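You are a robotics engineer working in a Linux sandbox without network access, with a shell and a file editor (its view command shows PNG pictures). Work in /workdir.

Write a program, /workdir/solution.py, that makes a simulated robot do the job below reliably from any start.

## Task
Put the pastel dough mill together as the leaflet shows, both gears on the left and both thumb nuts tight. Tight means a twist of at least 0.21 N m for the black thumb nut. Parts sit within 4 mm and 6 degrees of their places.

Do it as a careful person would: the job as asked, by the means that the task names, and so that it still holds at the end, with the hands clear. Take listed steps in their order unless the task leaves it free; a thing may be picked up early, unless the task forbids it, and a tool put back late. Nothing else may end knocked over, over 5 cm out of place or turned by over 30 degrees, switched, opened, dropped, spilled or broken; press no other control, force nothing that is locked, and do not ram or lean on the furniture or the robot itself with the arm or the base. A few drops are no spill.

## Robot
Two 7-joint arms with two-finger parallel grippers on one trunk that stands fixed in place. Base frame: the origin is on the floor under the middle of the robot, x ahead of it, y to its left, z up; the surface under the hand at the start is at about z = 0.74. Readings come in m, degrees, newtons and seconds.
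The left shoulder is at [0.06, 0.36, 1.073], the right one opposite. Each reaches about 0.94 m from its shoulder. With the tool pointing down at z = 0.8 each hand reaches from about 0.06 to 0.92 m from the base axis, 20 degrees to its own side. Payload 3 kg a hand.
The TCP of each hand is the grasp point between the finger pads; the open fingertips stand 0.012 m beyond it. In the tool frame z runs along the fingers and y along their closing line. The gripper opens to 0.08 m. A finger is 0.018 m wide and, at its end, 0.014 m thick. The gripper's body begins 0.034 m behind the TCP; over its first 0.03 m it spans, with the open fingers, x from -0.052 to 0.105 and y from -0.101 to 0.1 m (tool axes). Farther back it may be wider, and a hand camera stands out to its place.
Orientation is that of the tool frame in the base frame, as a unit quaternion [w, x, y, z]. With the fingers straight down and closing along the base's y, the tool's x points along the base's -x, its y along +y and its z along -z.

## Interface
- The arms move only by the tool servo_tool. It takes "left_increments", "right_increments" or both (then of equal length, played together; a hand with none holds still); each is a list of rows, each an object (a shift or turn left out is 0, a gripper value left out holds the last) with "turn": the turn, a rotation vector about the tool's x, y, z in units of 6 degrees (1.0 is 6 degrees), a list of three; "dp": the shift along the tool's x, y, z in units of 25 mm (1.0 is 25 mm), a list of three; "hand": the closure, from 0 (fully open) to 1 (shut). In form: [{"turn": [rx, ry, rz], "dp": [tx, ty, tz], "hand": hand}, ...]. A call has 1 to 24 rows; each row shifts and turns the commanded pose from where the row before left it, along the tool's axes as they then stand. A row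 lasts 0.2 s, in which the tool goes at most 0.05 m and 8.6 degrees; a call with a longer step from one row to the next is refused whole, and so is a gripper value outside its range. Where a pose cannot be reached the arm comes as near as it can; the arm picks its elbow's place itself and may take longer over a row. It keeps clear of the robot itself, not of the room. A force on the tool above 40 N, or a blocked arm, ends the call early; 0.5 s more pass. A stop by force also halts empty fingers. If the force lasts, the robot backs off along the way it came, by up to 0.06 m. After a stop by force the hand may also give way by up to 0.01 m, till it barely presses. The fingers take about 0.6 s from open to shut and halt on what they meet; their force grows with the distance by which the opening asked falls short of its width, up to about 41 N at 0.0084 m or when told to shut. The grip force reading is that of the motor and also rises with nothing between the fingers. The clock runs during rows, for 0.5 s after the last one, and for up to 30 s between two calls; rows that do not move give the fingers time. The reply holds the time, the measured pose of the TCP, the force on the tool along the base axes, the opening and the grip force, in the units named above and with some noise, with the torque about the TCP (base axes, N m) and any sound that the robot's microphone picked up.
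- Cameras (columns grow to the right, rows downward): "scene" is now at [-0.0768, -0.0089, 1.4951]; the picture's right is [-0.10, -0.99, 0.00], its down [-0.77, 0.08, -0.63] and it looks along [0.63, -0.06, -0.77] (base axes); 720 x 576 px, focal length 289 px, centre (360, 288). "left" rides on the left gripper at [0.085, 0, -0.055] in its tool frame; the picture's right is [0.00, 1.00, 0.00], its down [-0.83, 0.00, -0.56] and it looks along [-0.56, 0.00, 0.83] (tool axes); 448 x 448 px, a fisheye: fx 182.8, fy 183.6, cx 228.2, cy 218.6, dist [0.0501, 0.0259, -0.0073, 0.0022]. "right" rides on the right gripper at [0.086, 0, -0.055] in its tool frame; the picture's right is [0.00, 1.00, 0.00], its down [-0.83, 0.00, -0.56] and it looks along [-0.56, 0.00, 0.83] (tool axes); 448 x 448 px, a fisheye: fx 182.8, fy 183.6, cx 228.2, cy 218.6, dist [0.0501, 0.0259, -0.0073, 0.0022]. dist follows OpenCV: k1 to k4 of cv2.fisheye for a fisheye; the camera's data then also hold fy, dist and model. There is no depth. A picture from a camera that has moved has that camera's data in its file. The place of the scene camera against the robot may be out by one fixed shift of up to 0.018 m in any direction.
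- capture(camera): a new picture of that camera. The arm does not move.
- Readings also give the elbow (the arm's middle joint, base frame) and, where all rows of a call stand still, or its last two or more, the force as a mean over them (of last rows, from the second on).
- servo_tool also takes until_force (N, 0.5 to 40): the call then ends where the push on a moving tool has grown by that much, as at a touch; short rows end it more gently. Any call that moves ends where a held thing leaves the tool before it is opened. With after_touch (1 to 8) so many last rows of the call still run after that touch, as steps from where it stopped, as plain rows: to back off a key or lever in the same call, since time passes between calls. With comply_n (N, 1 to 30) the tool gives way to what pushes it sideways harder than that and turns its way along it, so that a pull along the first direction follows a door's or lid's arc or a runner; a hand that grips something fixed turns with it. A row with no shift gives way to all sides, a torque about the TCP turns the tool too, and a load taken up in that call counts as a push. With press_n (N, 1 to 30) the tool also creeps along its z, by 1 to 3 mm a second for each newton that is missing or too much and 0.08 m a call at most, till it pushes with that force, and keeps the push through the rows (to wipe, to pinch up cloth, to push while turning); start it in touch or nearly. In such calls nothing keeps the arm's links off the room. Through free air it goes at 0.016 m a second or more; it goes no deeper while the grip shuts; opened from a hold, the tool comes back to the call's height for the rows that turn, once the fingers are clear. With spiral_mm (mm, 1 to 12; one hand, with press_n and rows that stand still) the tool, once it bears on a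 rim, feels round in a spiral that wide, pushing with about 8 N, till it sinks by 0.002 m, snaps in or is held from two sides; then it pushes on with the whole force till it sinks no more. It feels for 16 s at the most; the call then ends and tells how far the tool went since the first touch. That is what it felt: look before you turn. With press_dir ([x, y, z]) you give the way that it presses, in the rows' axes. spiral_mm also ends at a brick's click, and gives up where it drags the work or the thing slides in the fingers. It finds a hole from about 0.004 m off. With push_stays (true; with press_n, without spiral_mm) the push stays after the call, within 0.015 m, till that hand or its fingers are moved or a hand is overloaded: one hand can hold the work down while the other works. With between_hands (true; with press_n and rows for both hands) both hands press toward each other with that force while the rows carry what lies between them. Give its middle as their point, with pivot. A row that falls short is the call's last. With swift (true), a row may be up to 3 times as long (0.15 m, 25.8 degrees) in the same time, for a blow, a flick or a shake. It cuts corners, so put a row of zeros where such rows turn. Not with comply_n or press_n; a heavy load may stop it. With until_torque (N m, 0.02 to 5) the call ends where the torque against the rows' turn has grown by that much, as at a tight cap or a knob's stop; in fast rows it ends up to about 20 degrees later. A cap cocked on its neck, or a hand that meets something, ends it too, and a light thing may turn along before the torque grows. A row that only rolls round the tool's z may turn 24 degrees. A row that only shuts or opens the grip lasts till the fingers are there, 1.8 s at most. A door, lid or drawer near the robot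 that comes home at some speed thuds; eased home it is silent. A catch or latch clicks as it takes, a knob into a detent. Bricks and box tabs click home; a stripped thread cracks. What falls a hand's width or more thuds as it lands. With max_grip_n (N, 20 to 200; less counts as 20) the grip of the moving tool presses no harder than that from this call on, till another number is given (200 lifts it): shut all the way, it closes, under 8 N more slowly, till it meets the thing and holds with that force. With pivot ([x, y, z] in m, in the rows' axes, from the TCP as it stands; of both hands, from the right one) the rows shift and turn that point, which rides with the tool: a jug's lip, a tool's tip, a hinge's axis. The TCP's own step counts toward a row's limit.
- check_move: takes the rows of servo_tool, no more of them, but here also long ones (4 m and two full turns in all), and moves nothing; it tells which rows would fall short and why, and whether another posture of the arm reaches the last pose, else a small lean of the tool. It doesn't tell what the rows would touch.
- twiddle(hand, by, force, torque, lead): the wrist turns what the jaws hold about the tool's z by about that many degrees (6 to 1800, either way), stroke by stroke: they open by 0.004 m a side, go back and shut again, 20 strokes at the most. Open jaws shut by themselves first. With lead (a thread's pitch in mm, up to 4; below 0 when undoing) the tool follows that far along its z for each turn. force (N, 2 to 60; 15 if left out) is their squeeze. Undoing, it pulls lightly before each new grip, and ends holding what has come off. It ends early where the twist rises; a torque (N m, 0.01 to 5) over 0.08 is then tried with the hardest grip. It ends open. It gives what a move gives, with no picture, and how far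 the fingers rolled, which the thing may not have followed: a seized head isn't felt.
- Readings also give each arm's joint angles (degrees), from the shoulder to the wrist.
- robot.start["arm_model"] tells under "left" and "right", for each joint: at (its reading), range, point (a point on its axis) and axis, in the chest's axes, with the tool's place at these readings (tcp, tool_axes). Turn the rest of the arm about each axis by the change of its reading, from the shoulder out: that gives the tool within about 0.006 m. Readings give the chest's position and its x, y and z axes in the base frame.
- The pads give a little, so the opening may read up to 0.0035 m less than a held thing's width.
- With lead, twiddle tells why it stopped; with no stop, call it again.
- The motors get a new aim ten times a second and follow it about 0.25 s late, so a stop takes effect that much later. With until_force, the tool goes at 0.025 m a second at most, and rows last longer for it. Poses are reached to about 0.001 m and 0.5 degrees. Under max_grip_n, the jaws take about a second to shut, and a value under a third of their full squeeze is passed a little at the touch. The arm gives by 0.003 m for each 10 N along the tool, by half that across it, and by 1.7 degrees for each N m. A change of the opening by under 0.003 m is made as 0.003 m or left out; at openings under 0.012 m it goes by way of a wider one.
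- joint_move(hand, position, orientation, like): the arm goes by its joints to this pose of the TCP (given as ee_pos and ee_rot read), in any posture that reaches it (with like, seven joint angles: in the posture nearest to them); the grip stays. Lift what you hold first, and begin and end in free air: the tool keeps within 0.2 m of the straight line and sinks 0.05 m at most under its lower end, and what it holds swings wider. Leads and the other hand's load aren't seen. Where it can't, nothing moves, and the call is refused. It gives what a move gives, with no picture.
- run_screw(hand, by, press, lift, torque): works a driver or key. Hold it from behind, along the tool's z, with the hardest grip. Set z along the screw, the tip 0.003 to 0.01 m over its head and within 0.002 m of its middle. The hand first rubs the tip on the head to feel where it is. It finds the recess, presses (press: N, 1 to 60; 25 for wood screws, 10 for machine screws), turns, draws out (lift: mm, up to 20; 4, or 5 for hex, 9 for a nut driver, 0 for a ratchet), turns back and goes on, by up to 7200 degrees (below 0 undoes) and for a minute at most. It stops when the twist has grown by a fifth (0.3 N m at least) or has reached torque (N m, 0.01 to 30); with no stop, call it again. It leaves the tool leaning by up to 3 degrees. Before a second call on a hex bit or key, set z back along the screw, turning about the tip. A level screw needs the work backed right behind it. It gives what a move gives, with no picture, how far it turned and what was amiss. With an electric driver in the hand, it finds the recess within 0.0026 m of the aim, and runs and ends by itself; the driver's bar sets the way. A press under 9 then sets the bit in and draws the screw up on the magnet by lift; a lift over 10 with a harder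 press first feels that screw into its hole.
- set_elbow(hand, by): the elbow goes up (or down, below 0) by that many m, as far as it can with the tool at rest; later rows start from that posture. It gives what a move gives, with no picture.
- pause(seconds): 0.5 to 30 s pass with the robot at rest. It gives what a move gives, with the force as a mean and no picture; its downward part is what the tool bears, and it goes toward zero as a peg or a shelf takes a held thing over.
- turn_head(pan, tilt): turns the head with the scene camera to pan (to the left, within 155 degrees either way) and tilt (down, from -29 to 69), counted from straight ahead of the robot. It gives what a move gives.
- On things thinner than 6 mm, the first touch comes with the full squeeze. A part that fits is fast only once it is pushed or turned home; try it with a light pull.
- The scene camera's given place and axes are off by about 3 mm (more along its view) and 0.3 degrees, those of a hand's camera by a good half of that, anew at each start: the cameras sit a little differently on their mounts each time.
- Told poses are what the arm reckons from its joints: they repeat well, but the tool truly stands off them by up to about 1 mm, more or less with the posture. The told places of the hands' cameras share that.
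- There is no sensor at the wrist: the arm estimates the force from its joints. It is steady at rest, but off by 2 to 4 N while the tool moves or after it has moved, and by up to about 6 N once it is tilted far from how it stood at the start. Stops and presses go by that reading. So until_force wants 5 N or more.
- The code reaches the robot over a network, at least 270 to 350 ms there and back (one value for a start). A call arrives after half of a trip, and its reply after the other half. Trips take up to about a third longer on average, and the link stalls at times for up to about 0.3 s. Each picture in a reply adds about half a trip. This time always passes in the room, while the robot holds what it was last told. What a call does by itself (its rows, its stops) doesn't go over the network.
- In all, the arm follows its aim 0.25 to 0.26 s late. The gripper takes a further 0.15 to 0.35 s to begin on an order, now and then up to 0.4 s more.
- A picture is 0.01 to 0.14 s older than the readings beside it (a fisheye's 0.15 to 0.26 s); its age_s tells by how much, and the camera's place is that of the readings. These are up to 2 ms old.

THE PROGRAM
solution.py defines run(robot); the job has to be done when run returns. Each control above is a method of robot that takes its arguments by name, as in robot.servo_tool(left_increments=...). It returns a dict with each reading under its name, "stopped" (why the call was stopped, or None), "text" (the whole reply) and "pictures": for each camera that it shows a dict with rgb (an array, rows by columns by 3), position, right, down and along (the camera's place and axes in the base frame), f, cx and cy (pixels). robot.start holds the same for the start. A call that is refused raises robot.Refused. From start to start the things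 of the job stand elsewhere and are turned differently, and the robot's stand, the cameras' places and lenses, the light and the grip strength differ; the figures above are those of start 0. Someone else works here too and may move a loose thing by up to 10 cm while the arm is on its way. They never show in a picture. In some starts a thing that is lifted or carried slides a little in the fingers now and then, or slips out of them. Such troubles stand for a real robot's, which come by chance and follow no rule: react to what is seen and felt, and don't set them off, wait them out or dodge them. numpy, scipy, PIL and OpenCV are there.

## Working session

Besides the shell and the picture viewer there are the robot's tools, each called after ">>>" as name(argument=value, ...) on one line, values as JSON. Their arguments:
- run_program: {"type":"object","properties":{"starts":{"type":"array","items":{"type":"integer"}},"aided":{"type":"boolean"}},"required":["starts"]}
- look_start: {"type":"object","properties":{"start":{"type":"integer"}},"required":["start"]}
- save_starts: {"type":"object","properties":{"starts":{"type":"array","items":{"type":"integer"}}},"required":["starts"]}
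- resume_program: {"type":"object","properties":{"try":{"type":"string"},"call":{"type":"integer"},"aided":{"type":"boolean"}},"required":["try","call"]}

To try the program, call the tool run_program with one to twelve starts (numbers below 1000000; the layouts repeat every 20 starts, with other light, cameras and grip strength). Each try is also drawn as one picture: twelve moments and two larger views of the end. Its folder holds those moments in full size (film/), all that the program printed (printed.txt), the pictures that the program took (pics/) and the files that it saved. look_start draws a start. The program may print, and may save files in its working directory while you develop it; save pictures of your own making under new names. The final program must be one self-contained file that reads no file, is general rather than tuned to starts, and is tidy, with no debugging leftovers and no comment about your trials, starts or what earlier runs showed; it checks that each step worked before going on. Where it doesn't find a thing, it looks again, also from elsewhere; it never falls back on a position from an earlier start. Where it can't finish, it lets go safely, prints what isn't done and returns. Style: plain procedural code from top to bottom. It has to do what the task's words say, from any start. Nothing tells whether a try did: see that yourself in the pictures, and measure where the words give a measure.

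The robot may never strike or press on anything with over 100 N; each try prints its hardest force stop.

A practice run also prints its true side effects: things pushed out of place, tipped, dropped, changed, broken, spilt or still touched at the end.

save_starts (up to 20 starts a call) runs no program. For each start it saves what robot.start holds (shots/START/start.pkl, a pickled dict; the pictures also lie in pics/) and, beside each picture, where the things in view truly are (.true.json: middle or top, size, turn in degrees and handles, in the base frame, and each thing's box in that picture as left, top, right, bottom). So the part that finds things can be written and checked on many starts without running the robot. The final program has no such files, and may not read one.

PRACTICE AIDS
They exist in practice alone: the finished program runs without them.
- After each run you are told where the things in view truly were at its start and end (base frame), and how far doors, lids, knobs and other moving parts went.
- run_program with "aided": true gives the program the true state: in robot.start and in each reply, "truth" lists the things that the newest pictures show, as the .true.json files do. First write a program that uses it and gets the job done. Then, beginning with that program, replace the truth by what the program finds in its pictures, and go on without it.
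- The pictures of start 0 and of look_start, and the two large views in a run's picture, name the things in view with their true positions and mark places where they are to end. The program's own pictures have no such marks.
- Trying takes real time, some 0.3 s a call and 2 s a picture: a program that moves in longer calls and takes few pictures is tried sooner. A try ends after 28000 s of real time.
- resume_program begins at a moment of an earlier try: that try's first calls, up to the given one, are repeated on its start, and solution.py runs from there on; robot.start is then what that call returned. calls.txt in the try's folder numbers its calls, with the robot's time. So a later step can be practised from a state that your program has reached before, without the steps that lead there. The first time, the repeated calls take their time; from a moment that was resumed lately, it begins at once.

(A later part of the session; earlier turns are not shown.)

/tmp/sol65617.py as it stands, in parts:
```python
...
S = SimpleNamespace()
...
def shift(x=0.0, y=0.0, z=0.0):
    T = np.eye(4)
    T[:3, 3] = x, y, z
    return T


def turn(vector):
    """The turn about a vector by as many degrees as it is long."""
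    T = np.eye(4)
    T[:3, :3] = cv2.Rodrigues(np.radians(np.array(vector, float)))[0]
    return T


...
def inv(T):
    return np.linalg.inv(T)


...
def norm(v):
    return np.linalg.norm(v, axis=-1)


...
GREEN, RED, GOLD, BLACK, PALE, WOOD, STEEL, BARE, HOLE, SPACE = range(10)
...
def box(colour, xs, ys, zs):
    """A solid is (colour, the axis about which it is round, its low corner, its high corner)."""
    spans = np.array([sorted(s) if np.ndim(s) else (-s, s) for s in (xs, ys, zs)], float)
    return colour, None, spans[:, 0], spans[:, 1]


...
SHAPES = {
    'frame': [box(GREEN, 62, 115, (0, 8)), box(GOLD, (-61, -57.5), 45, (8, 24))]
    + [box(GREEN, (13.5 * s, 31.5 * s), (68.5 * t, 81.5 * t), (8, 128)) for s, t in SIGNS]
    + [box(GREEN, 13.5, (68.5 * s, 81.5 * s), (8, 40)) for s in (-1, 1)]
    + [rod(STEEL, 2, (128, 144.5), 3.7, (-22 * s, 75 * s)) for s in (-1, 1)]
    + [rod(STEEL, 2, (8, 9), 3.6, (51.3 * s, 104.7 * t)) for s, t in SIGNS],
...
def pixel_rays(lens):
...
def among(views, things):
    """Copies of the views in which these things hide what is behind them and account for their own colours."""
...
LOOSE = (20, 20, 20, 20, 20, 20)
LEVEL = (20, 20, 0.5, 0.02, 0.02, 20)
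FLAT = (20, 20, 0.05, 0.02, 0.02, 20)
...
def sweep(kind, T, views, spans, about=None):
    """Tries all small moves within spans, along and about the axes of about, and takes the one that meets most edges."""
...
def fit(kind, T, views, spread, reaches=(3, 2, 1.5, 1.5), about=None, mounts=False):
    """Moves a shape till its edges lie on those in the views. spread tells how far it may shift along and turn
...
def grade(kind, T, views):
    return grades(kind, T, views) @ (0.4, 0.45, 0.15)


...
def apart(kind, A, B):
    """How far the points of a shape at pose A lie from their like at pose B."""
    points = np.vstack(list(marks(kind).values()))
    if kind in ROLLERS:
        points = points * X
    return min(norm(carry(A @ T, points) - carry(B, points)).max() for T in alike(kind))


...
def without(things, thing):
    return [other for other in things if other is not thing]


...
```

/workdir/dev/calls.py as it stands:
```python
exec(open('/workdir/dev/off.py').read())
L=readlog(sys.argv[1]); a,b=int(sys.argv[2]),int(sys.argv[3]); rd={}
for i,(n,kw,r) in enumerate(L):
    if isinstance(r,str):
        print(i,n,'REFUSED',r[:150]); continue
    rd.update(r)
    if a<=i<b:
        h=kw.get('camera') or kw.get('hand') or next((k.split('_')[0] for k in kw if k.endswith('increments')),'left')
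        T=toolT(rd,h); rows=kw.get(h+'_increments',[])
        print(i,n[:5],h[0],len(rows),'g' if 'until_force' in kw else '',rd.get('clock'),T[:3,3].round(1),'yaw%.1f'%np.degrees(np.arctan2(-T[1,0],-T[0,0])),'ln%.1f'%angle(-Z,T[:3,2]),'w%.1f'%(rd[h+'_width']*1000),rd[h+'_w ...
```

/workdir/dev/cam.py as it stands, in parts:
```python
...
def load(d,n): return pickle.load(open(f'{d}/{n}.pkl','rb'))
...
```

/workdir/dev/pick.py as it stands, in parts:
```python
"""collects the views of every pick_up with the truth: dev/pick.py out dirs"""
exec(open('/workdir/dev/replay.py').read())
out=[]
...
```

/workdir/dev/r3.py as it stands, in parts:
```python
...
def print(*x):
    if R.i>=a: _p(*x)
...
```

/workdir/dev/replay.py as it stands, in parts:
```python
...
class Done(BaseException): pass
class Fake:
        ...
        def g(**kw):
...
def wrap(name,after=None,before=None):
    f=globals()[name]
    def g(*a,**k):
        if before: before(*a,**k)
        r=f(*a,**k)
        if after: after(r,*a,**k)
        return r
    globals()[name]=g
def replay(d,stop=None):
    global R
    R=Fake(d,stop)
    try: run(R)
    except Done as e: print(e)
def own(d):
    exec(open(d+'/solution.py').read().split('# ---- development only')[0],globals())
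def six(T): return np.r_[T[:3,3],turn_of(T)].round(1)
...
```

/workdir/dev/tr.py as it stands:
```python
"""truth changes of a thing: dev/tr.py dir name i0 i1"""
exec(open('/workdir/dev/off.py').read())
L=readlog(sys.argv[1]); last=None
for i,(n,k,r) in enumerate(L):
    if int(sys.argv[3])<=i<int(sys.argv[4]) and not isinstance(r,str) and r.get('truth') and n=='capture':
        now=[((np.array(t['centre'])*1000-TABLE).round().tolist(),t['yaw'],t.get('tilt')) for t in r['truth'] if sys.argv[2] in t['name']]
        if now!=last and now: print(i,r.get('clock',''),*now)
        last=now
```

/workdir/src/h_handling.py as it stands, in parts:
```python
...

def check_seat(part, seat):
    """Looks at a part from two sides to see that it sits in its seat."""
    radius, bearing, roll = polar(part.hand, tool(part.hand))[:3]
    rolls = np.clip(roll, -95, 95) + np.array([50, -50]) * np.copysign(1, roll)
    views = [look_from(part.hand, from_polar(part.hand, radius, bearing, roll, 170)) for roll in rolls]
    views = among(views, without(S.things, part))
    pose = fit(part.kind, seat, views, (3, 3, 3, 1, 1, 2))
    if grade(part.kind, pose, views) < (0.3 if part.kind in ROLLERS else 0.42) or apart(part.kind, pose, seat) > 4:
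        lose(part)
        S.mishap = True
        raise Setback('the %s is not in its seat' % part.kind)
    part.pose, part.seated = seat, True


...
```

View /workdir/viz/a.png

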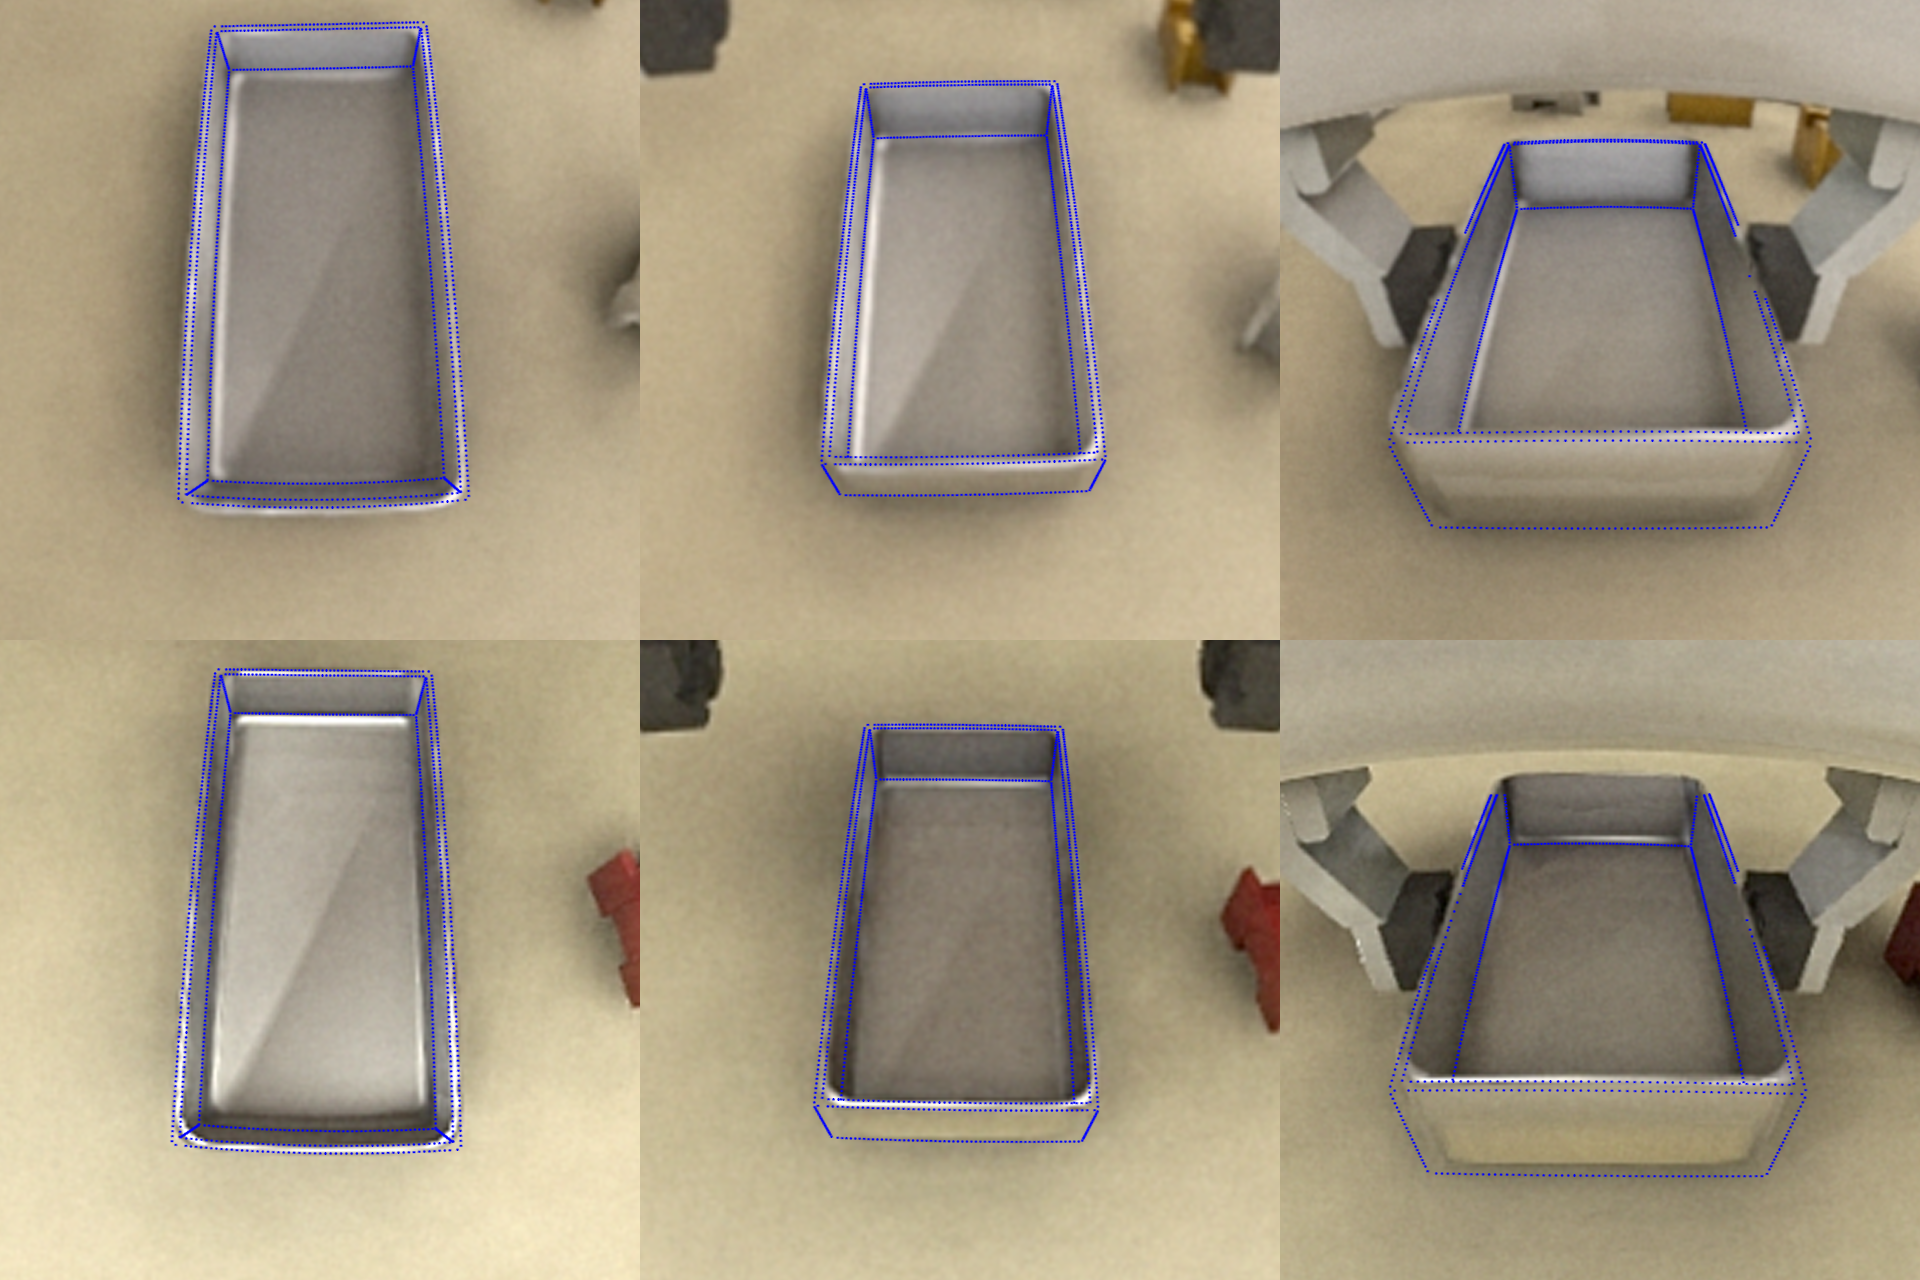

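```bash
cd /workdir && cat > /tmp/pan3.py <<'EOF'
exec(open('/workdir/dev/off.py').read())
D=pickle.load(open('/tmp/p1.pkl','rb'))+pickle.load(open('/tmp/p2.pkl','rb'))
del D[10]
for e in D:
    for v in e['views']: v['rays']=pixel_rays(v['lens'])
def shape(L,W,t,f,H,lo=0):
    return [box(PALE,L-lo,W-lo,(0,f))]+[box(PALE,L,((W-t)*s,W*s),(f,H)) for s in(-1,1)]+[box(PALE,((L-t)*s,L*s),W-t,(f,H)) for s in(-1,1)]
def test(name,sh,use,spread=LEVEL):
    SHAPES['flour pan']=sh
    for f in (creases,cloud,middle,extent,marks): f.cache_clear()
    r=[];g=[]
    for e in D:
        S.mount=e['mount']; V=[e['views'][k] for k in use]
        T=fit('flour pan',e['fit'],V,spread); E=inv(e['T'])@T; s=-np.sign((inv(e['T'])@e['views'][2]['tool'])[0,0])
        r.append(E[0,3]*s); g.append(grade('flour pan',T,V))
    r=np.array(r); print(name,use,'mean %.2f sd %.2f grade %.3f'%(r.mean(),r.std(),np.mean(g)),r.round(1))
for use in ([0],[1],[2],[0,1],[0,1,2]): test('now',shape(55,28,1.5,1.5,22),use,FLAT)
for a in [(55.5,28.5,2,1.5,22),(55.7,28.7,2.2,1.5,22),(55.5,28.5,2.5,1.5,22),(55,28,2,1.5,22),(55.5,28.5,2,2.5,22),(55.5,28.5,2,1,22),(55.5,28.5,2,1.5,21.3),(55.5,28.5,2,1.5,22.7),(56,29,2.5,1.5,22)]:
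    test(a,shape(*a),[0,1],FLAT)
EOF
python3 /tmp/pan3.py
cat > /tmp/cs2.py <<'EOF'
exec(open('/workdir/dev/replay.py').read())
out=[]
for d in sys.argv[2:]:
    own(d); got=[]
    wrap('look',lambda v,h: got.append(v))
    def after(r,part,seat):
        V=among(got,without(S.things,part)); pose=fit(part.kind,seat,V,(3,3,3,1,1,2))
        p2=fit(part.kind,seat,V,LOOSE,(5,4,3,2,2,1.5,1.5))
        print(d[-7:],R.i,part.kind[:9],'%.2f %.1f'%(grade(part.kind,pose,V),apart(part.kind,pose,seat)),six(inv(seat)@pose),'| %.2f %.1f'%(grade(part.kind,p2,V),apart(part.kind,p2,seat)),six(inv(seat)@p2),flush=True)
        if sys.argv[1]=='pan': raise Done('')
    wrap('check_seat',after,lambda *a: got.clear())
    replay(d)
EOF
python3 /tmp/cs2.py pan runs/014_start* | grep flour
```

```text
now [0] mean 0.47 sd 0.56 grade 0.697 [-0.1  0.6  1.6  1.5  0.2  0.4  0.5 -0.1 -0.1  0.4  0.   0.7]
now [1] mean 0.67 sd 0.46 grade 0.657 [ 0.4  1.1  1.   1.7  0.6  0.7  0.6  0.3 -0.   0.5  0.1  1.1]
now [2] mean 0.88 sd 0.49 grade 0.529 [-0.   1.2  1.1  2.   0.6  0.5  1.3  0.7  0.4  0.9  0.8  1.1]
now [0, 1] mean 0.54 sd 0.48 grade 0.672 [ 0.1  0.9  1.2  1.6  0.3  0.6  0.5  0.1 -0.1  0.4  0.   0.9]
now [0, 1, 2] mean 0.65 sd 0.50 grade 0.608 [ 0.1  0.9  1.2  1.7  0.4  0.6  1.   0.2 -0.   0.5  0.1  1. ]
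(55.5, 28.5, 2, 1.5, 22) [0, 1] mean 0.68 sd 0.50 grade 0.673 [ 0.1  1.1  0.9  1.8  0.5  0.9  0.9  0.3 -0.1  0.5  0.2  1.1]
(55.7, 28.7, 2.2, 1.5, 22) [0, 1] mean 0.67 sd 0.50 grade 0.664 [ 0.2  1.1  0.9  1.7  0.6  0.9  1.   0.3 -0.2  0.4  0.2  1.1]
(55.5, 28.5, 2.5, 1.5, 22) [0, 1] mean 0.56 sd 0.50 grade 0.658 [ 0.1  1.   0.7  1.8  0.3  0.6  0.8  0.3 -0.2  0.4  0.1  0.7]
(55, 28, 2, 1.5, 22) [0, 1] mean 0.48 sd 0.51 grade 0.664 [ 0.1  0.9  1.3  1.5  0.2  0.5  0.5  0.1 -0.1  0.4 -0.1  0.6]
(55.5, 28.5, 2, 2.5, 22) [0, 1] mean 0.64 sd 0.51 grade 0.676 [ 0.   1.   0.7  1.9  0.5  0.9  0.8  0.3 -0.1  0.4  0.2  1.1]
(55.5, 28.5, 2, 1, 22) [0, 1] mean 0.67 sd 0.48 grade 0.670 [ 0.2  1.   0.9  1.7  0.5  0.8  0.9  0.3 -0.1  0.5  0.3  1.1]
(55.5, 28.5, 2, 1.5, 21.3) [0, 1] mean 0.70 sd 0.44 grade 0.677 [0.3 1.3 0.8 1.7 0.6 0.7 0.9 0.4 0.1 0.5 0.2 1. ]
(55.5, 28.5, 2, 1.5, 22.7) [0, 1] mean 0.64 sd 0.50 grade 0.662 [ 0.2  0.9  1.   1.7  0.4  1.   0.7  0.1 -0.2  0.5  0.2  1. ]
(56, 29, 2.5, 1.5, 22) [0, 1] mean 0.59 sd 0.47 grade 0.650 [ 0.1  1.   1.1  1.3  0.5  0.5  1.   0.1 -0.2  0.4  0.1  1. ]
start42 55 flour pan 0.70 1.6 [ 0.5  0.2 -0.4 -1.1  0.4  0.2] | 0.66 3.0 [ 0.9  1.6 -1.3  1.3  0.2  0.4]
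start44 56 flour pan 0.69 1.2 [ 0.4  0.  -0.3 -1.1  0.2  0.1] | 0.65 2.3 [ 0.7  1.1 -1.   1.   0.3  0.1]
start46 57 flour pan 0.61 1.7 [ 0.4  0.5 -0.7  1.4 -0.2 -0.1] | 0.63 3.0 [ 0.5  1.4 -0.4  3.8  0.4  0.2]
start47 61 flour pan 0.63 1.5 [-0.8  0.5  0.3  1.4 -0.1  0.1] | 0.63 3.0 [-1.3  1.3  0.7  2.9  0.6  0.4]
start49 57 flour pan 0.72 1.4 [-0.3 -0.1 -0.1 -1.3 -0.6  0.2] | 0.66 2.2 [-0.5  1.  -1.2  0.6 -0.5 -0.1]
start50 55 flour pan 0.67 0.7 [ 0.6  0.  -0.1  0.1  0.1  0.1] | 0.65 2.7 [ 0.6  1.1 -0.8  2.6 -0.4  0.2]
start51 56 flour pan 0.62 1.5 [ 0.4 -0.1  0.4 -1.2  0.5  0.1] | 0.58 2.8 [ 1.3  1.4 -1.   1.8 -0.1  0.2]
start52 56 flour pan 0.62 2.0 [ 0.8  0.3 -1.1  1.2 -0.2  0.2] | 0.63 2.7 [ 1.2  0.7 -1.   2.3 -0.3  0.3]
114 s: the hand touched something on its way to the flour pan
start54 75 flour pan 0.72 1.4 [-0.6  0.1 -0.5 -1.   0.   0.2] | 0.71 1.6 [-0.9  0.1 -0.5 -1.1  0.2  0.2]
start56 56 flour pan 0.66 1.5 [ 0.1  0.3  1.2 -0.2  0.2  0.1] | 0.63 2.8 [ 0.4  1.6 -0.3  2.8 -1.   0.3]
start57 75 flour pan 0.62 1.7 [ 0.9  0.6 -0.1  1.1 -0.8  0.3] | 0.63 2.9 [ 1.2  1.2 -0.3  2.8 -1.   0.6]
start58 56 flour pan 0.66 1.0 [ 0.3 -0.2  0.5 -1.   0.   0. ] | 0.64 2.4 [ 0.7  1.2 -1.   1.8 -0.3  0.3]
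```

```bash
cd /workdir && cat > /tmp/cs3.py <<'EOF'
exec(open('/workdir/dev/replay.py').read())
for d in sys.argv[1:]:
    own(d); got=[]
    wrap('look',lambda v,h: got.append(v))
    def after(r,part,seat):
        V=among(got,without(S.things,part)); k=part.kind; o=[]
        for s in (0,1,-1):
            T=seat@shift(2.5*s,0,2.6*abs(s))@turn(-2.8*s*Y)
            T=fit(k,T,V,(1,1,.05,.02,.02,1)); o.append('%.3f %s'%(grade(k,T,V),six(inv(seat)@T)[:2]))
        T=sweep(k,seat,V,(4,0,4,0,4,0)); T=fit(k,T,V,(3,3,3,.1,1,2),(2,1.5,1.5))
        print(d[-7:],*o,'| %.3f'%grade(k,T,V),six(inv(seat)@T),'%.1f'%apart(k,T,seat),flush=True)
        raise Done('')
    wrap('check_seat',after,lambda *a: got.clear())
    replay(d)
EOF
python3 /tmp/cs3.py runs/014_start* | grep start; python3 dev/tr.py runs/014_start46 pan 0 500
```

```text
start42 0.685 [0.4 0.5] 0.663 [2.  0.5] 0.672 [-1.5  0.4] | 0.699 [ 0.1  0.2 -0.7 -1.7  0.   0.4] 1.9
start44 0.673 [0.4 0.3] 0.643 [2.1 0.3] 0.665 [-2.   0.3] | 0.684 [ 0.2  0.2  0.  -1.3 -0.   0.1] 1.0
start46 0.621 [ 0.4 -0.1] 0.586 [ 2.3 -0.3] 0.619 [-2.  -0.3] | 0.669 [ 0.2 -1.4  1.7 -2.  -0.   0.1] 3.0
start47 0.617 [-0.7  0.1] 0.564 [ 2. -0.] 0.672 [-2.2  0.3] | 0.640 [-0.6 -1.8  0.3 -2.9  0.  -0.1] 2.5
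start49 0.704 [-0.3  0.2] 0.701 [2.1 0.3] 0.669 [-2.1  0.3] | 0.722 [-0.2 -0.2 -0.1 -1.8 -0.   0.2] 1.2
start50 0.673 [ 0.5 -0.1] 0.651 [ 1.2 -0.2] 0.645 [-1.9 -0.2] | 0.687 [ 0.2 -0.7  0.8 -1.1 -0.  -0.1] 1.5
start51 0.601 [0.5 0.2] 0.593 [1.8 0.2] 0.579 [-2.   0.1] | 0.615 [ 0.2 -0.2  0.6 -1.6  0.   0.1] 1.5
start52 0.625 [ 0.6 -0.2] 0.633 [ 2.  -0.2] 0.613 [-1.9 -0.1] | 0.621 [ 0.2  1.5 -0.8  4.4  0.   0.1] 3.3
start54 0.696 [-0.5  0.3] 0.669 [1.7 0.3] 0.658 [-1.8  0.3] | 0.713 [-0.2 -0.  -0.8 -1.2 -0.   0.1] 1.5
start56 0.633 [0.5 0.4] 0.636 [1.2 0. ] 0.620 [-2.1  0.3] | 0.666 [-0.  -0.2  2.6 -1.6  0.  -0.2] 3.4
start57 0.621 [0.9 0.3] 0.633 [ 1.7 -0.3] 0.598 [-2.1 -0.2] | 0.658 [ 0.1 -1.   2.9 -1.7 -0.   0.3] 3.9
start58 0.645 [0.4 0.1] 0.625 [1.7 0.1] 0.618 [-1.9  0.1] | 0.644 [ 0.3  2.3 -0.2  4.1 -0.   0. ] 3.2
3  ([524.0, 367.0, 11.0], 61.0, 0)
42  ([523.0, 367.0, 11.0], 61.0, 0)
45  ([659.0, 51.0, 172.0], -90.0, 0)
49  ([658.0, 51.0, 31.0], -90.0, 0)
55  ([657.0, 51.0, 19.0], -90.0, 0)
```

```bash
cd /workdir && python3 - <<'EOF'
import re,numpy as np,collections
D=collections.defaultdict(list); K=collections.defaultdict(list)
for l in open('/tmp/i1.txt').read().split('\n')+open('/tmp/i2.txt').read().split('\n'):
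    m=re.match(r'(start\d+) \d+ (.) (.*) fit-true \[(.*?)\] held-true \[(.*?)\] cam \[(.*?)\]',l)
    if m:
        e=np.array(m[4].split(),float); c=np.array(m[6].split(),float)
        if np.abs(e[:3]).max()<8 and np.linalg.norm(c)>0:
            v=round(float(-e[:2]@c/np.linalg.norm(c)),1); D[m[1],m[2]].append((m[3][:5],v)); K[m[3]].append((v,e[2]))
for k,v in D.items(): print(k,*['%s %.1f'%x for x in v])
for k,v in K.items(): print(k,np.mean(v,0).round(2),np.std(v,0).round(2))
EOF
grep -E "top plate|hand whee" /tmp/i1.txt /tmp/i2.txt | cut -d: -f2 | awk '{print}' | cut -c1-90
```

```text
('start42', 'l') flour 0.0 botto -0.2 botto -0.2 botto 0.5 space 0.3 top b -0.4 thumb -0.2
('start42', 'r') hand  0.2 space 0.1 plain -1.6 top b -0.8 top p 0.0 thumb -0.5
('start44', 'l') flour 0.9 botto 0.8 botto 0.0 hand  1.5 space -0.6 thumb 0.4
('start44', 'r') space -0.2 plain -0.6 top b -0.1 top b 0.6 top p 0.1 thumb 0.0
('start46', 'l') flour 1.1 botto -0.5 botto 0.0 space -0.4 top b 0.8 top b -0.4 top p -0.3 thumb 0.5
('start46', 'r') hand  0.6 space 0.6 plain -0.5 thumb 0.5
('start47', 'l') flour 1.6 botto 0.8 botto 0.2 botto 0.4 space 0.9 space 0.4
('start47', 'r') hand  -0.2 plain -0.1 top b -0.2 top b 0.8 top p 0.1 thumb 0.4 thumb 0.3
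('start49', 'r') flour 0.6 hand  0.8 plain -0.6
('start49', 'l') botto 0.7 botto 0.2 space 0.5 space 0.3 space 0.1 top b 1.5 top b 0.8 top p 0.2 thumb 0.2 thumb 0.3
('start50', 'l') flour 0.6 space -0.8 space 0.7 space -0.4 thumb -0.6
('start50', 'r') botto 0.8 botto 1.4 hand  2.2 hand  1.2 plain 0.6 top b 0.3 top b 0.6 top p 1.1 thumb 0.9
('start51', 'l') flour 0.9 botto 0.7 botto 0.2 botto 0.0 botto 0.8 botto 1.1 botto 0.1 space 0.1 space 1.1 top b 0.6 top b 0.8
('start51', 'r') hand  1.7 plain -0.1 top p -0.3 top p -0.9 thumb -0.7 thumb 0.7
('start52', 'l') flour 0.1 botto 1.1 botto 0.7 top b -0.7 thumb 0.1 thumb 0.2
('start52', 'r') hand  0.0 space 1.1 space 1.1 plain 0.5 top b 0.1 top p 0.8
('start54', 'r') flour -0.1 botto -0.2 hand  0.5 space 0.1 space -0.3 plain 0.0 top b 0.1 top p 0.2
('start54', 'l') botto 0.3 botto 0.5 space 0.5 top b 0.3 top b 0.0 top b -0.4 thumb 0.5 thumb 0.1
('start56', 'l') flour 0.5 botto 0.2 botto -0.1 botto -0.4 top b 2.2 thumb 0.7 thumb 0.6
('start56', 'r') hand  0.4 hand  -0.5 space -0.3 space -0.1 plain -0.8 top b 0.1 top b 0.2 top p -0.3
('start57', 'l') flour -0.3 flour 0.0 botto 0.0 botto 0.4 space 0.3 space 0.0 plain 1.4 top b 0.2 top b 1.1 top p 0.8 thumb 0.3
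('start57', 'r') hand  0.5 thumb 0.3
('start58', 'l') flour 0.8 botto 0.0 space 0.0 plain 1.3 top b 0.2 thumb -0.2
('start58', 'r') botto -0.1 hand  0.4 space 0.4 top b 0.4 top p 0.5 thumb 0.6 thumb 0.5
flour pan [ 0.52 -0.32] [0.53 0.25]
bottom be [0.32 0.12] [0.46 0.36]
hand whee [0.66 0.06] [0.73 1.32]
spacer bl [0.2  0.18] [0.5  0.47]
plain rol [-0.04 -0.59] [0.84 0.53]
top beari [ 0.32 -0.63] [0.65 0.7 ]
top plate [ 0.15 -0.13] [0.53 1.52]
thumb nut [0.24 0.64] [0.4  0.33]
start42 141 r hand whee fit-true [-0.2  0.2 -0.2 -0.4 -0.1 -0.2] held-true [-0.2  0.6 -0.3
start42 314 r top plate fit-true [-0.   0.9  0.   0.  -0.  -0.2] held-true [-0.   1.5  0.5
start42 332 r top plate fit-true [  0.5  -0.8 -14.   -0.1   0.   -0. ] held-true [  0.5  -
start44 122 l hand whee fit-true [ 1.5  0.   0.1 -8.6  0.1  0.3] held-true [ 1.5 -0.4  0.6
start44 295 r top plate fit-true [-0.1  0.3  0.4  0.  -0.  -0.1] held-true [-0.1  0.2  0.7
start46 125 r hand whee fit-true [-0.6 -0.  -0.5  0.1 -0.1 -0.5] held-true [-0.6 -0.3  0.3
start46 295 l top plate fit-true [-0.3  0.8  0.2 -0.   0.  -0.1] held-true [-0.3  1.8  0.7
start47 145 r hand whee fit-true [ 0.2  0.3 -0.1 -0.   0.1  0. ] held-true [ 0.2  0.5  0.6
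start47 351 r top plate fit-true [-0.1 -0.4  0.4 -0.   0.  -0.2] held-true [-0.1 -1.5  1.1
start49 128 r hand whee fit-true [-0.8  0.6 -1.1 16.3 -0.8 -0.1] held-true [-0.8  0.6 -0.9
start49 340 l top plate fit-true [ 0.2  0.5  0.3 -0.  -0.   0.2] held-true [ 0.2  0.4  0.9
start50 125 r hand whee fit-true [ 2.2  0.1 -0.5 -0.4 -0.2 -0.2] held-true [ 2.3  0.8  0.6
start50 144 r hand whee fit-true [-1.2  0.7  0.2 -0.  -0.9 -0.2] held-true [-1.2  0.4  0.5
start50 329 r top plate fit-true [-1.1 -0.3  0.5 -0.  -0.   0.4] held-true [-1.1 -0.3  1. 
start51 203 r hand whee fit-true [-1.7 -0.3 -0.1  0.1 -0.4  0.3] held-true [-1.6 -1.   0.1
start51 373 r top plate fit-true [-0.3  0.1  0.2 -0.   0.  -0.4] held-true [-0.5  0.5  0.7
start51 391 r top plate fit-true [ 0.9  1.2 -5.3  0.1 -5.4  0.4] held-true [ 0.9  1.7 -5.7
start52 125 r hand whee fit-true [-0.  -0.6 -0.8 -0.1 -0.4  0.5] held-true [-0.1 -0.6 -0.4
start52 293 r top plate fit-true [-0.8  0.   0.3 -0.  -0.   0.2] held-true [-0.8 -0.7  0.8
start54 166 r hand whee fit-true [-0.5 -0.1 -0.7  0.2 -0.9 -0.3] held-true [-0.5 -0.9 -0.2
start54 495 r top plate fit-true [-0.2 -0.4  0.4 -0.  -0.   0.3] held-true [-0.2 -0.4  0.5
start56 181 r hand whee fit-true [ 0.4 -0.1  3.2 -0.5 14.9 -0.5] held-true [ 0.8  0.2  4.1
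start56 200 r hand whee fit-true [ 0.5 -0.   3.1 -0.1 13.2 -0. ] held-true [ 0.5 -0.8  3.4
start56 410 r top plate fit-true [ 0.3  0.4 -0.3  0.  -0.  -0.4] held-true [ 0.3  0.3  0.4
start57 145 r hand whee fit-true [-0.5  0.1 -1.  24.2 -0.3  0.5] held-true [-0.5 -0.8  0. 
start57 311 l top plate fit-true [ 0.8  0.3  1.  -0.  -0.   0.3] held-true [ 0.8  0.1  1.4
start58 125 r hand whee fit-true [-0.4 -0.4 -0.7  0.2 -0.6  0.2] held-true [-0.4 -1.  -0.5
start58 299 r top plate fit-true [-0.5 -0.4  0.2 -0.  -0.   0.4] held-true [-0.5 -0.6  0.8
```

```bash
cd /workdir && python3 dev/r3.py runs/014_start42 640 790 | tail -20; echo; python3 dev/r3.py runs/014_start54 90 135 | tail; echo;  python3 dev/r3.py runs/014_start49 290 345 | tail
```

```text
321 plan top plate right cost 1.5 lean 0 grasp [ 0.  0. 14.] direct [ 460.3 -460.     0.1] yaw 59.9 up [0. 0. 1.]
343   stop right miss [0.2 0.2 5. ] [-0.1, 0.5, -1.8] at [  0.1   0.5 142.1]
350 plan thumb nut left cost 1.0 lean 0 grasp [ 0.  0. 23.] direct [ 393.2 -251.6   -0.1] yaw 100.2 up [0. 0. 1.]
359   stop left miss [ 0.4 -0.1  9.3] [-0.1, -0.1, 2.6] at [-112.  -253.4   37.2]
359 lose thumb nut [ 395.3 -253.6    0.5] yaw 100.3 up [-0.  0.  1.]
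737 s: the hand touched something on its way to the thumb nut
370 plan thumb nut right cost 0.3 lean 0 grasp [ 0.  0. 23.] direct [ 453.6 -243.8   -0.3] yaw 26.8 up [ 0. -0.  1.]
end

32 plan flour pan right cost 2.6 lean 0 grasp [14. -0. 20.] direct [ 611.2 -112.    -0.3] yaw 4.4 up [-0.  0.  1.]
41   stop right miss [ 0.6  0.2 10.7] [-2.3, -2.2, 1.4] at [166.5 -60.4  34.4]
41 lose flour pan [ 609.7 -111.7   -0.7] yaw 4.6 up [-0.  0.  1.]
114 s: the hand touched something on its way to the flour pan
50 plan flour pan right cost 0.7 lean 0 grasp [14. -0. 20.] direct [ 678.2 -125.1   -0.4] yaw 6.1 up [-0.  0.  1.]
end

145 plan spacer block left cost 1.4 lean 8 grasp [ 0.  0. 37.] direct [620.3 153.4   0.4] yaw -175.3 up [0. 0. 1.]
157 lose spacer block [619.7 152.9   0.5] yaw -177.0 up [0. 0. 1.]
336 s: the fingers did not get the spacer block as planned
end
```

```bash
cd /workdir && python3 dev/r3.py runs/014_start54 420 625 | tail -24; echo; python3 dev/r3.py runs/014_start56 130 200 | tail; echo;  python3 dev/r3.py runs/014_start56 640 730 | tail -14
```

```text
211 plan spacer block left cost 0.3 lean 0 grasp [ 0.  0. 37.] direct [484.4 251.1  -0.3] yaw 97.9 up [-0. -0.  1.]
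472 s: the left arm was held up on its way
478 s: the spacer block slipped out of the fingers
236 plan spacer block left cost 11.1 lean 6 grasp [ 0.  0. 21.] move [564.1  59.3  18.2] yaw 37.0 up [-1. -0.  0.]
254 plan spacer block left cost 2.4 lean 46 grasp [-3.  0. 18.] move [497.9 189.2  18.1] yaw -102.6 up [-1.  0. -0.]
270   stop left miss [0.1 0.4 3. ] [0.5, -2.8, -1.1] at [-115.9  251.6   28.1]
274 plan spacer block right cost 1.8 lean 12 grasp [ 0.  0. 37.] direct [336.3 198.1  44.9] yaw -150.0 up [-0.21  0.   -0.98]
608 s: the spacer block has turned in the fingers
293   stop right miss [1.2 1.1 5.7] [0.3, -0.4, -1.3] at [ 163.4 -210.1   42.4]
297 plan spacer block right cost 0.0 lean 0 grasp [ 0.  0. 37.] direct [ 621.2 -259.     0.1] yaw 89.9 up [-0.  0.  1.]
end

62   match top bearing 0.54 [333.4 435.6  -0.3] yaw 41.9 up [0. 0. 1.]
68 lose bottom bearing [385.5 367.3  -0.3] yaw 162.6 up [-0.  0.  1.]
152 s: the fingers did not get the bottom bearing as planned
76   match top bearing 0.54 [333.7 435.4  -0.2] yaw 41.9 up [0. 0. 1.]
77 plan bottom bearing left cost 0.1 lean 0 grasp [ 0.  0. 19.] direct [448.9 442.    0.8] yaw -106.9 up [-0.  0.  1.]
82   match top bearing 0.53 [331.9 435.3  -0.5] yaw 38.4 up [0. 0. 1.]
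82   match spacer block 0.39 [313.6 279.    0.6] yaw 49.8 up [-0. -0.  1.]
82 lose spacer block [313.8 280.3   0.6] yaw 45.3 up [-0. -0.  1.]
180 s: not everything lies where it was seen
end

330 plan top bearing left cost 4.4 lean 24 grasp [ 0.  0. 38.] direct [333.2 437.7  -1.9] yaw 52.3 up [0. 0. 1.]
335   match top bearing 0.51 [332.7 433.8  -1.8] yaw 32.4 up [0. 0. 1.]
346   stop left miss [ 0.7 -0.7  6.1] [0.8, 0.2, 2.7] at [  0.2 -75.8 183. ]
680 s: the top bearing touched something above its seat
354 plan top bearing left cost 0.2 lean 0 grasp [ 0.  0. 38.] direct [660.4 -20.4   0.1] yaw 60.1 up [ 0.   -0.01  1.  ]
359   match top bearing 0.46 [657.9 -17.4   0. ] yaw 48.5 up [ 0.   -0.01  1.  ]
359 lose top bearing [660.4 -20.4   0.1] yaw 60.1 up [ 0.   -0.01  1.  ]
701 s: not everything lies where it was seen
370 plan top bearing right cost 0.0 lean 0 grasp [ 0.  0. 38.] direct [659.5 -15.7  -0.2] yaw -156.5 up [-0.  0.  1.]
end
```

```bash
cd /workdir && python3 dev/tr.py runs/014_start42 nut 300 372; echo; python3 dev/tr.py runs/014_start49 spacer 140 175; echo; python3 dev/tr.py runs/014_start56 bottom 55 80;  python3 dev/tr.py runs/014_start56 'top b' 0 380; echo; python3 dev/calls.py runs/014_start54 219 228; python3 dev/tr.py runs/014_start54 spacer 210 300; python3 dev/r3.py runs/014_start56 640 730 332 335 341 344 356 359 >/dev/null; python3 dev/calls.py runs/014_start56 330 347
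```

```text
300  ([395.0, -254.0, 12.0], 141.0, 0) ([307.0, -260.0, 12.0], 155.0, 0)
363  ([453.0, -244.0, 12.0], 145.0, 0) ([307.0, -260.0, 12.0], 155.0, 0)

141  ([341.0, 112.0, 21.0], 110.0, 0) ([620.0, 153.0, 21.0], 93.0, 0)
157  ([341.0, 112.0, 21.0], 110.0, 0) ([690.0, 167.0, 21.0], 92.0, 0)

56  ([386.0, 367.0, 11.0], -107.0, 0) ([449.0, 443.0, 11.0], 163.0, 0)
68  ([287.0, 370.0, 11.0], -109.0, 0) ([449.0, 443.0, 11.0], 163.0, 0)
3  ([318.0, 230.0, 21.0], -75.0, 0) ([334.0, 436.0, 21.0], 73.0, 0)
311  ([318.0, 229.0, 22.0], -75.0, 0) ([334.0, 436.0, 21.0], 73.0, 0)
314  ([458.0, 126.0, 183.0], 90.0, 0) ([334.0, 436.0, 21.0], 73.0, 0)
317  ([457.0, 125.0, 160.0], 90.0, 1) ([334.0, 436.0, 21.0], 73.0, 0)
325  ([458.0, 125.0, 125.0], 89.0, 0) ([334.0, 436.0, 21.0], 73.0, 0)
341  ([458.0, 125.0, 125.0], 89.0, 0) ([336.0, 436.0, 22.0], 87.0, 0)
344  ([458.0, 125.0, 125.0], 89.0, 0) ([461.0, -25.0, 182.0], 54.0, 1)
356  ([458.0, 125.0, 125.0], 89.0, 0) ([659.0, -15.0, 21.0], 114.0, 0)

219 servo l 3 g 463.7 [485.5 250.9  40.7] yaw-82.7 ln0.2 w41.1 [0.1, -1.5, -1.2]  
220 servo l 2 g 464.9 [485.5 249.9  37.5] yaw-82.3 ln0.4 w41.1 [0.0, -1.6, -0.1]  
221 servo l 1  466.4 [485.5 249.9  37.4] yaw-82.3 ln0.4 w20.9 [-0.1, -1.5, -0.2]  
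222 captu l 0  466.4 [485.5 249.9  37.4] yaw-82.3 ln0.4 w20.9 [-0.1, -1.5, -0.2]  
223 servo l 24  472.4 [ 465.1 -106.3  197.9] yaw-176.1 ln0.6 w20.9 [-0.7, -1.9, -0.2]  
224 check l 2  472.4 [ 465.1 -106.3  197.9] yaw-176.1 ln0.6 w20.9 [-0.7, -1.9, -0.2]  left hand would fall short: row 1, 2 (row 1: joint 1 at its end (1 is 
225 check l 4  472.4 [ 465.1 -106.3  197.9] yaw-176.1 ln0.6 w20.9 [-0.7, -1.9, -0.2]  left hand would fall short: row 1, 2, 3, 4 (row 1: joint 1 at its end 
226 check l 3  472.4 [ 465.1 -106.3  197.9] yaw-176.1 ln0.6 w20.9 [-0.7, -1.9, -0.2]  every row is in reach
227 servo l 22  478.4 [495.2 106.2 108. ] yaw-138.8 ln0.4 w0.0 [0.0, -0.9, -1.4] eft hand): the held thing left the tool; the commanded  
213  ([485.0, 251.0, 21.0], 8.0, 0) ([458.0, 25.0, 83.0], 89.0, 0)
231  ([553.0, 77.0, 18.0], -147.0, 90) ([458.0, 25.0, 83.0], 89.0, 0)
256  ([480.0, 200.0, 18.0], -120.0, 90) ([458.0, 25.0, 83.0], 89.0, 0)
265  ([479.0, 200.0, 18.0], -120.0, 90) ([458.0, 25.0, 83.0], 89.0, 0)
277  ([344.0, 202.0, 21.0], 119.0, 0) ([458.0, 25.0, 83.0], 89.0, 0)
289  ([463.0, -124.0, 179.0], -90.0, 12) ([458.0, 25.0, 83.0], 89.0, 0)
299  ([620.0, -260.0, 21.0], 0.0, 0) ([458.0, 25.0, 83.0], 89.0, 0)
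330 check l 8  649.4 [399.2 620.2 349. ] yaw-0.0 ln0.0 w29.2 [0.5, 0.0, 1.3]  every row is in reach
331 servo l 21  654.7 [370.2 485.4 101.1] yaw-127.9 ln23.9 w29.2 [2.0, 0.3, 1.3]  
332 captu l 0  654.7 [370.2 485.4 101.1] yaw-127.9 ln23.9 w29.2 [2.0, 0.3, 1.3]  
333 servo l 1  656.3 [370.2 485.4 101.1] yaw-127.7 ln24.0 w34.0 [2.0, 0.3, 1.4]  
334 servo l 6  658.3 [332.8 437.3 115.8] yaw-127.8 ln24.0 w34.0 [1.4, 1.3, 2.1]  
335 captu l 0  658.3 [332.8 437.3 115.8] yaw-127.8 ln24.0 w34.0 [1.4, 1.3, 2.1]  
336 servo l 10 g 661.7 [333.1 434.3  86.7] yaw-147.4 ln23.9 w34.0 [1.5, -0.1, 2.8]  
337 servo l 8 g 664.0 [332.6 433.8  48. ] yaw-147.5 ln23.8 w34.0 [1.6, 0.9, 3.5]  
338 servo l 2 g 665.2 [332.4 434.2  40. ] yaw-147.7 ln24.3 w34.0 [1.9, -0.5, 3.0]  
339 servo l 2 g 666.4 [332.6 434.   36.6] yaw-147.5 ln24.2 w34.0 [2.4, -0.1, 2.1]  
340 servo l 1  667.8 [333.  433.8  37.8] yaw-147.6 ln24.0 w14.0 [2.1, -0.6, 5.1]  
341 captu l 0  667.8 [333.  433.8  37.8] yaw-147.6 ln24.0 w14.0 [2.1, -0.6, 5.1]  
342 servo l 24  673.9 [479.2  69.2 198.4] yaw-175.5 ln23.5 w14.0 [1.7, 1.4, 0.5]  
343 servo l 8  676.3 [456.6 -25.3 198.4] yaw179.2 ln24.1 w14.0 [1.9, 0.7, 1.1]  
344 captu l 0  676.3 [456.6 -25.3 198.4] yaw179.2 ln24.1 w14.0 [1.9, 0.7, 1.1]  
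345 servo l 1 g 677.9 [457.9 -24.9 198.4] yaw179.2 ln24.1 w14.0 [2.5, 0.4, 2.4]  
346 servo l 5 g 679.9 [458.3 -26.1 182.7] yaw179.7 ln23.7 w14.0 [0.8, 0.2, 2.7] ft hand): the force on the tool changed by as much as w 
```

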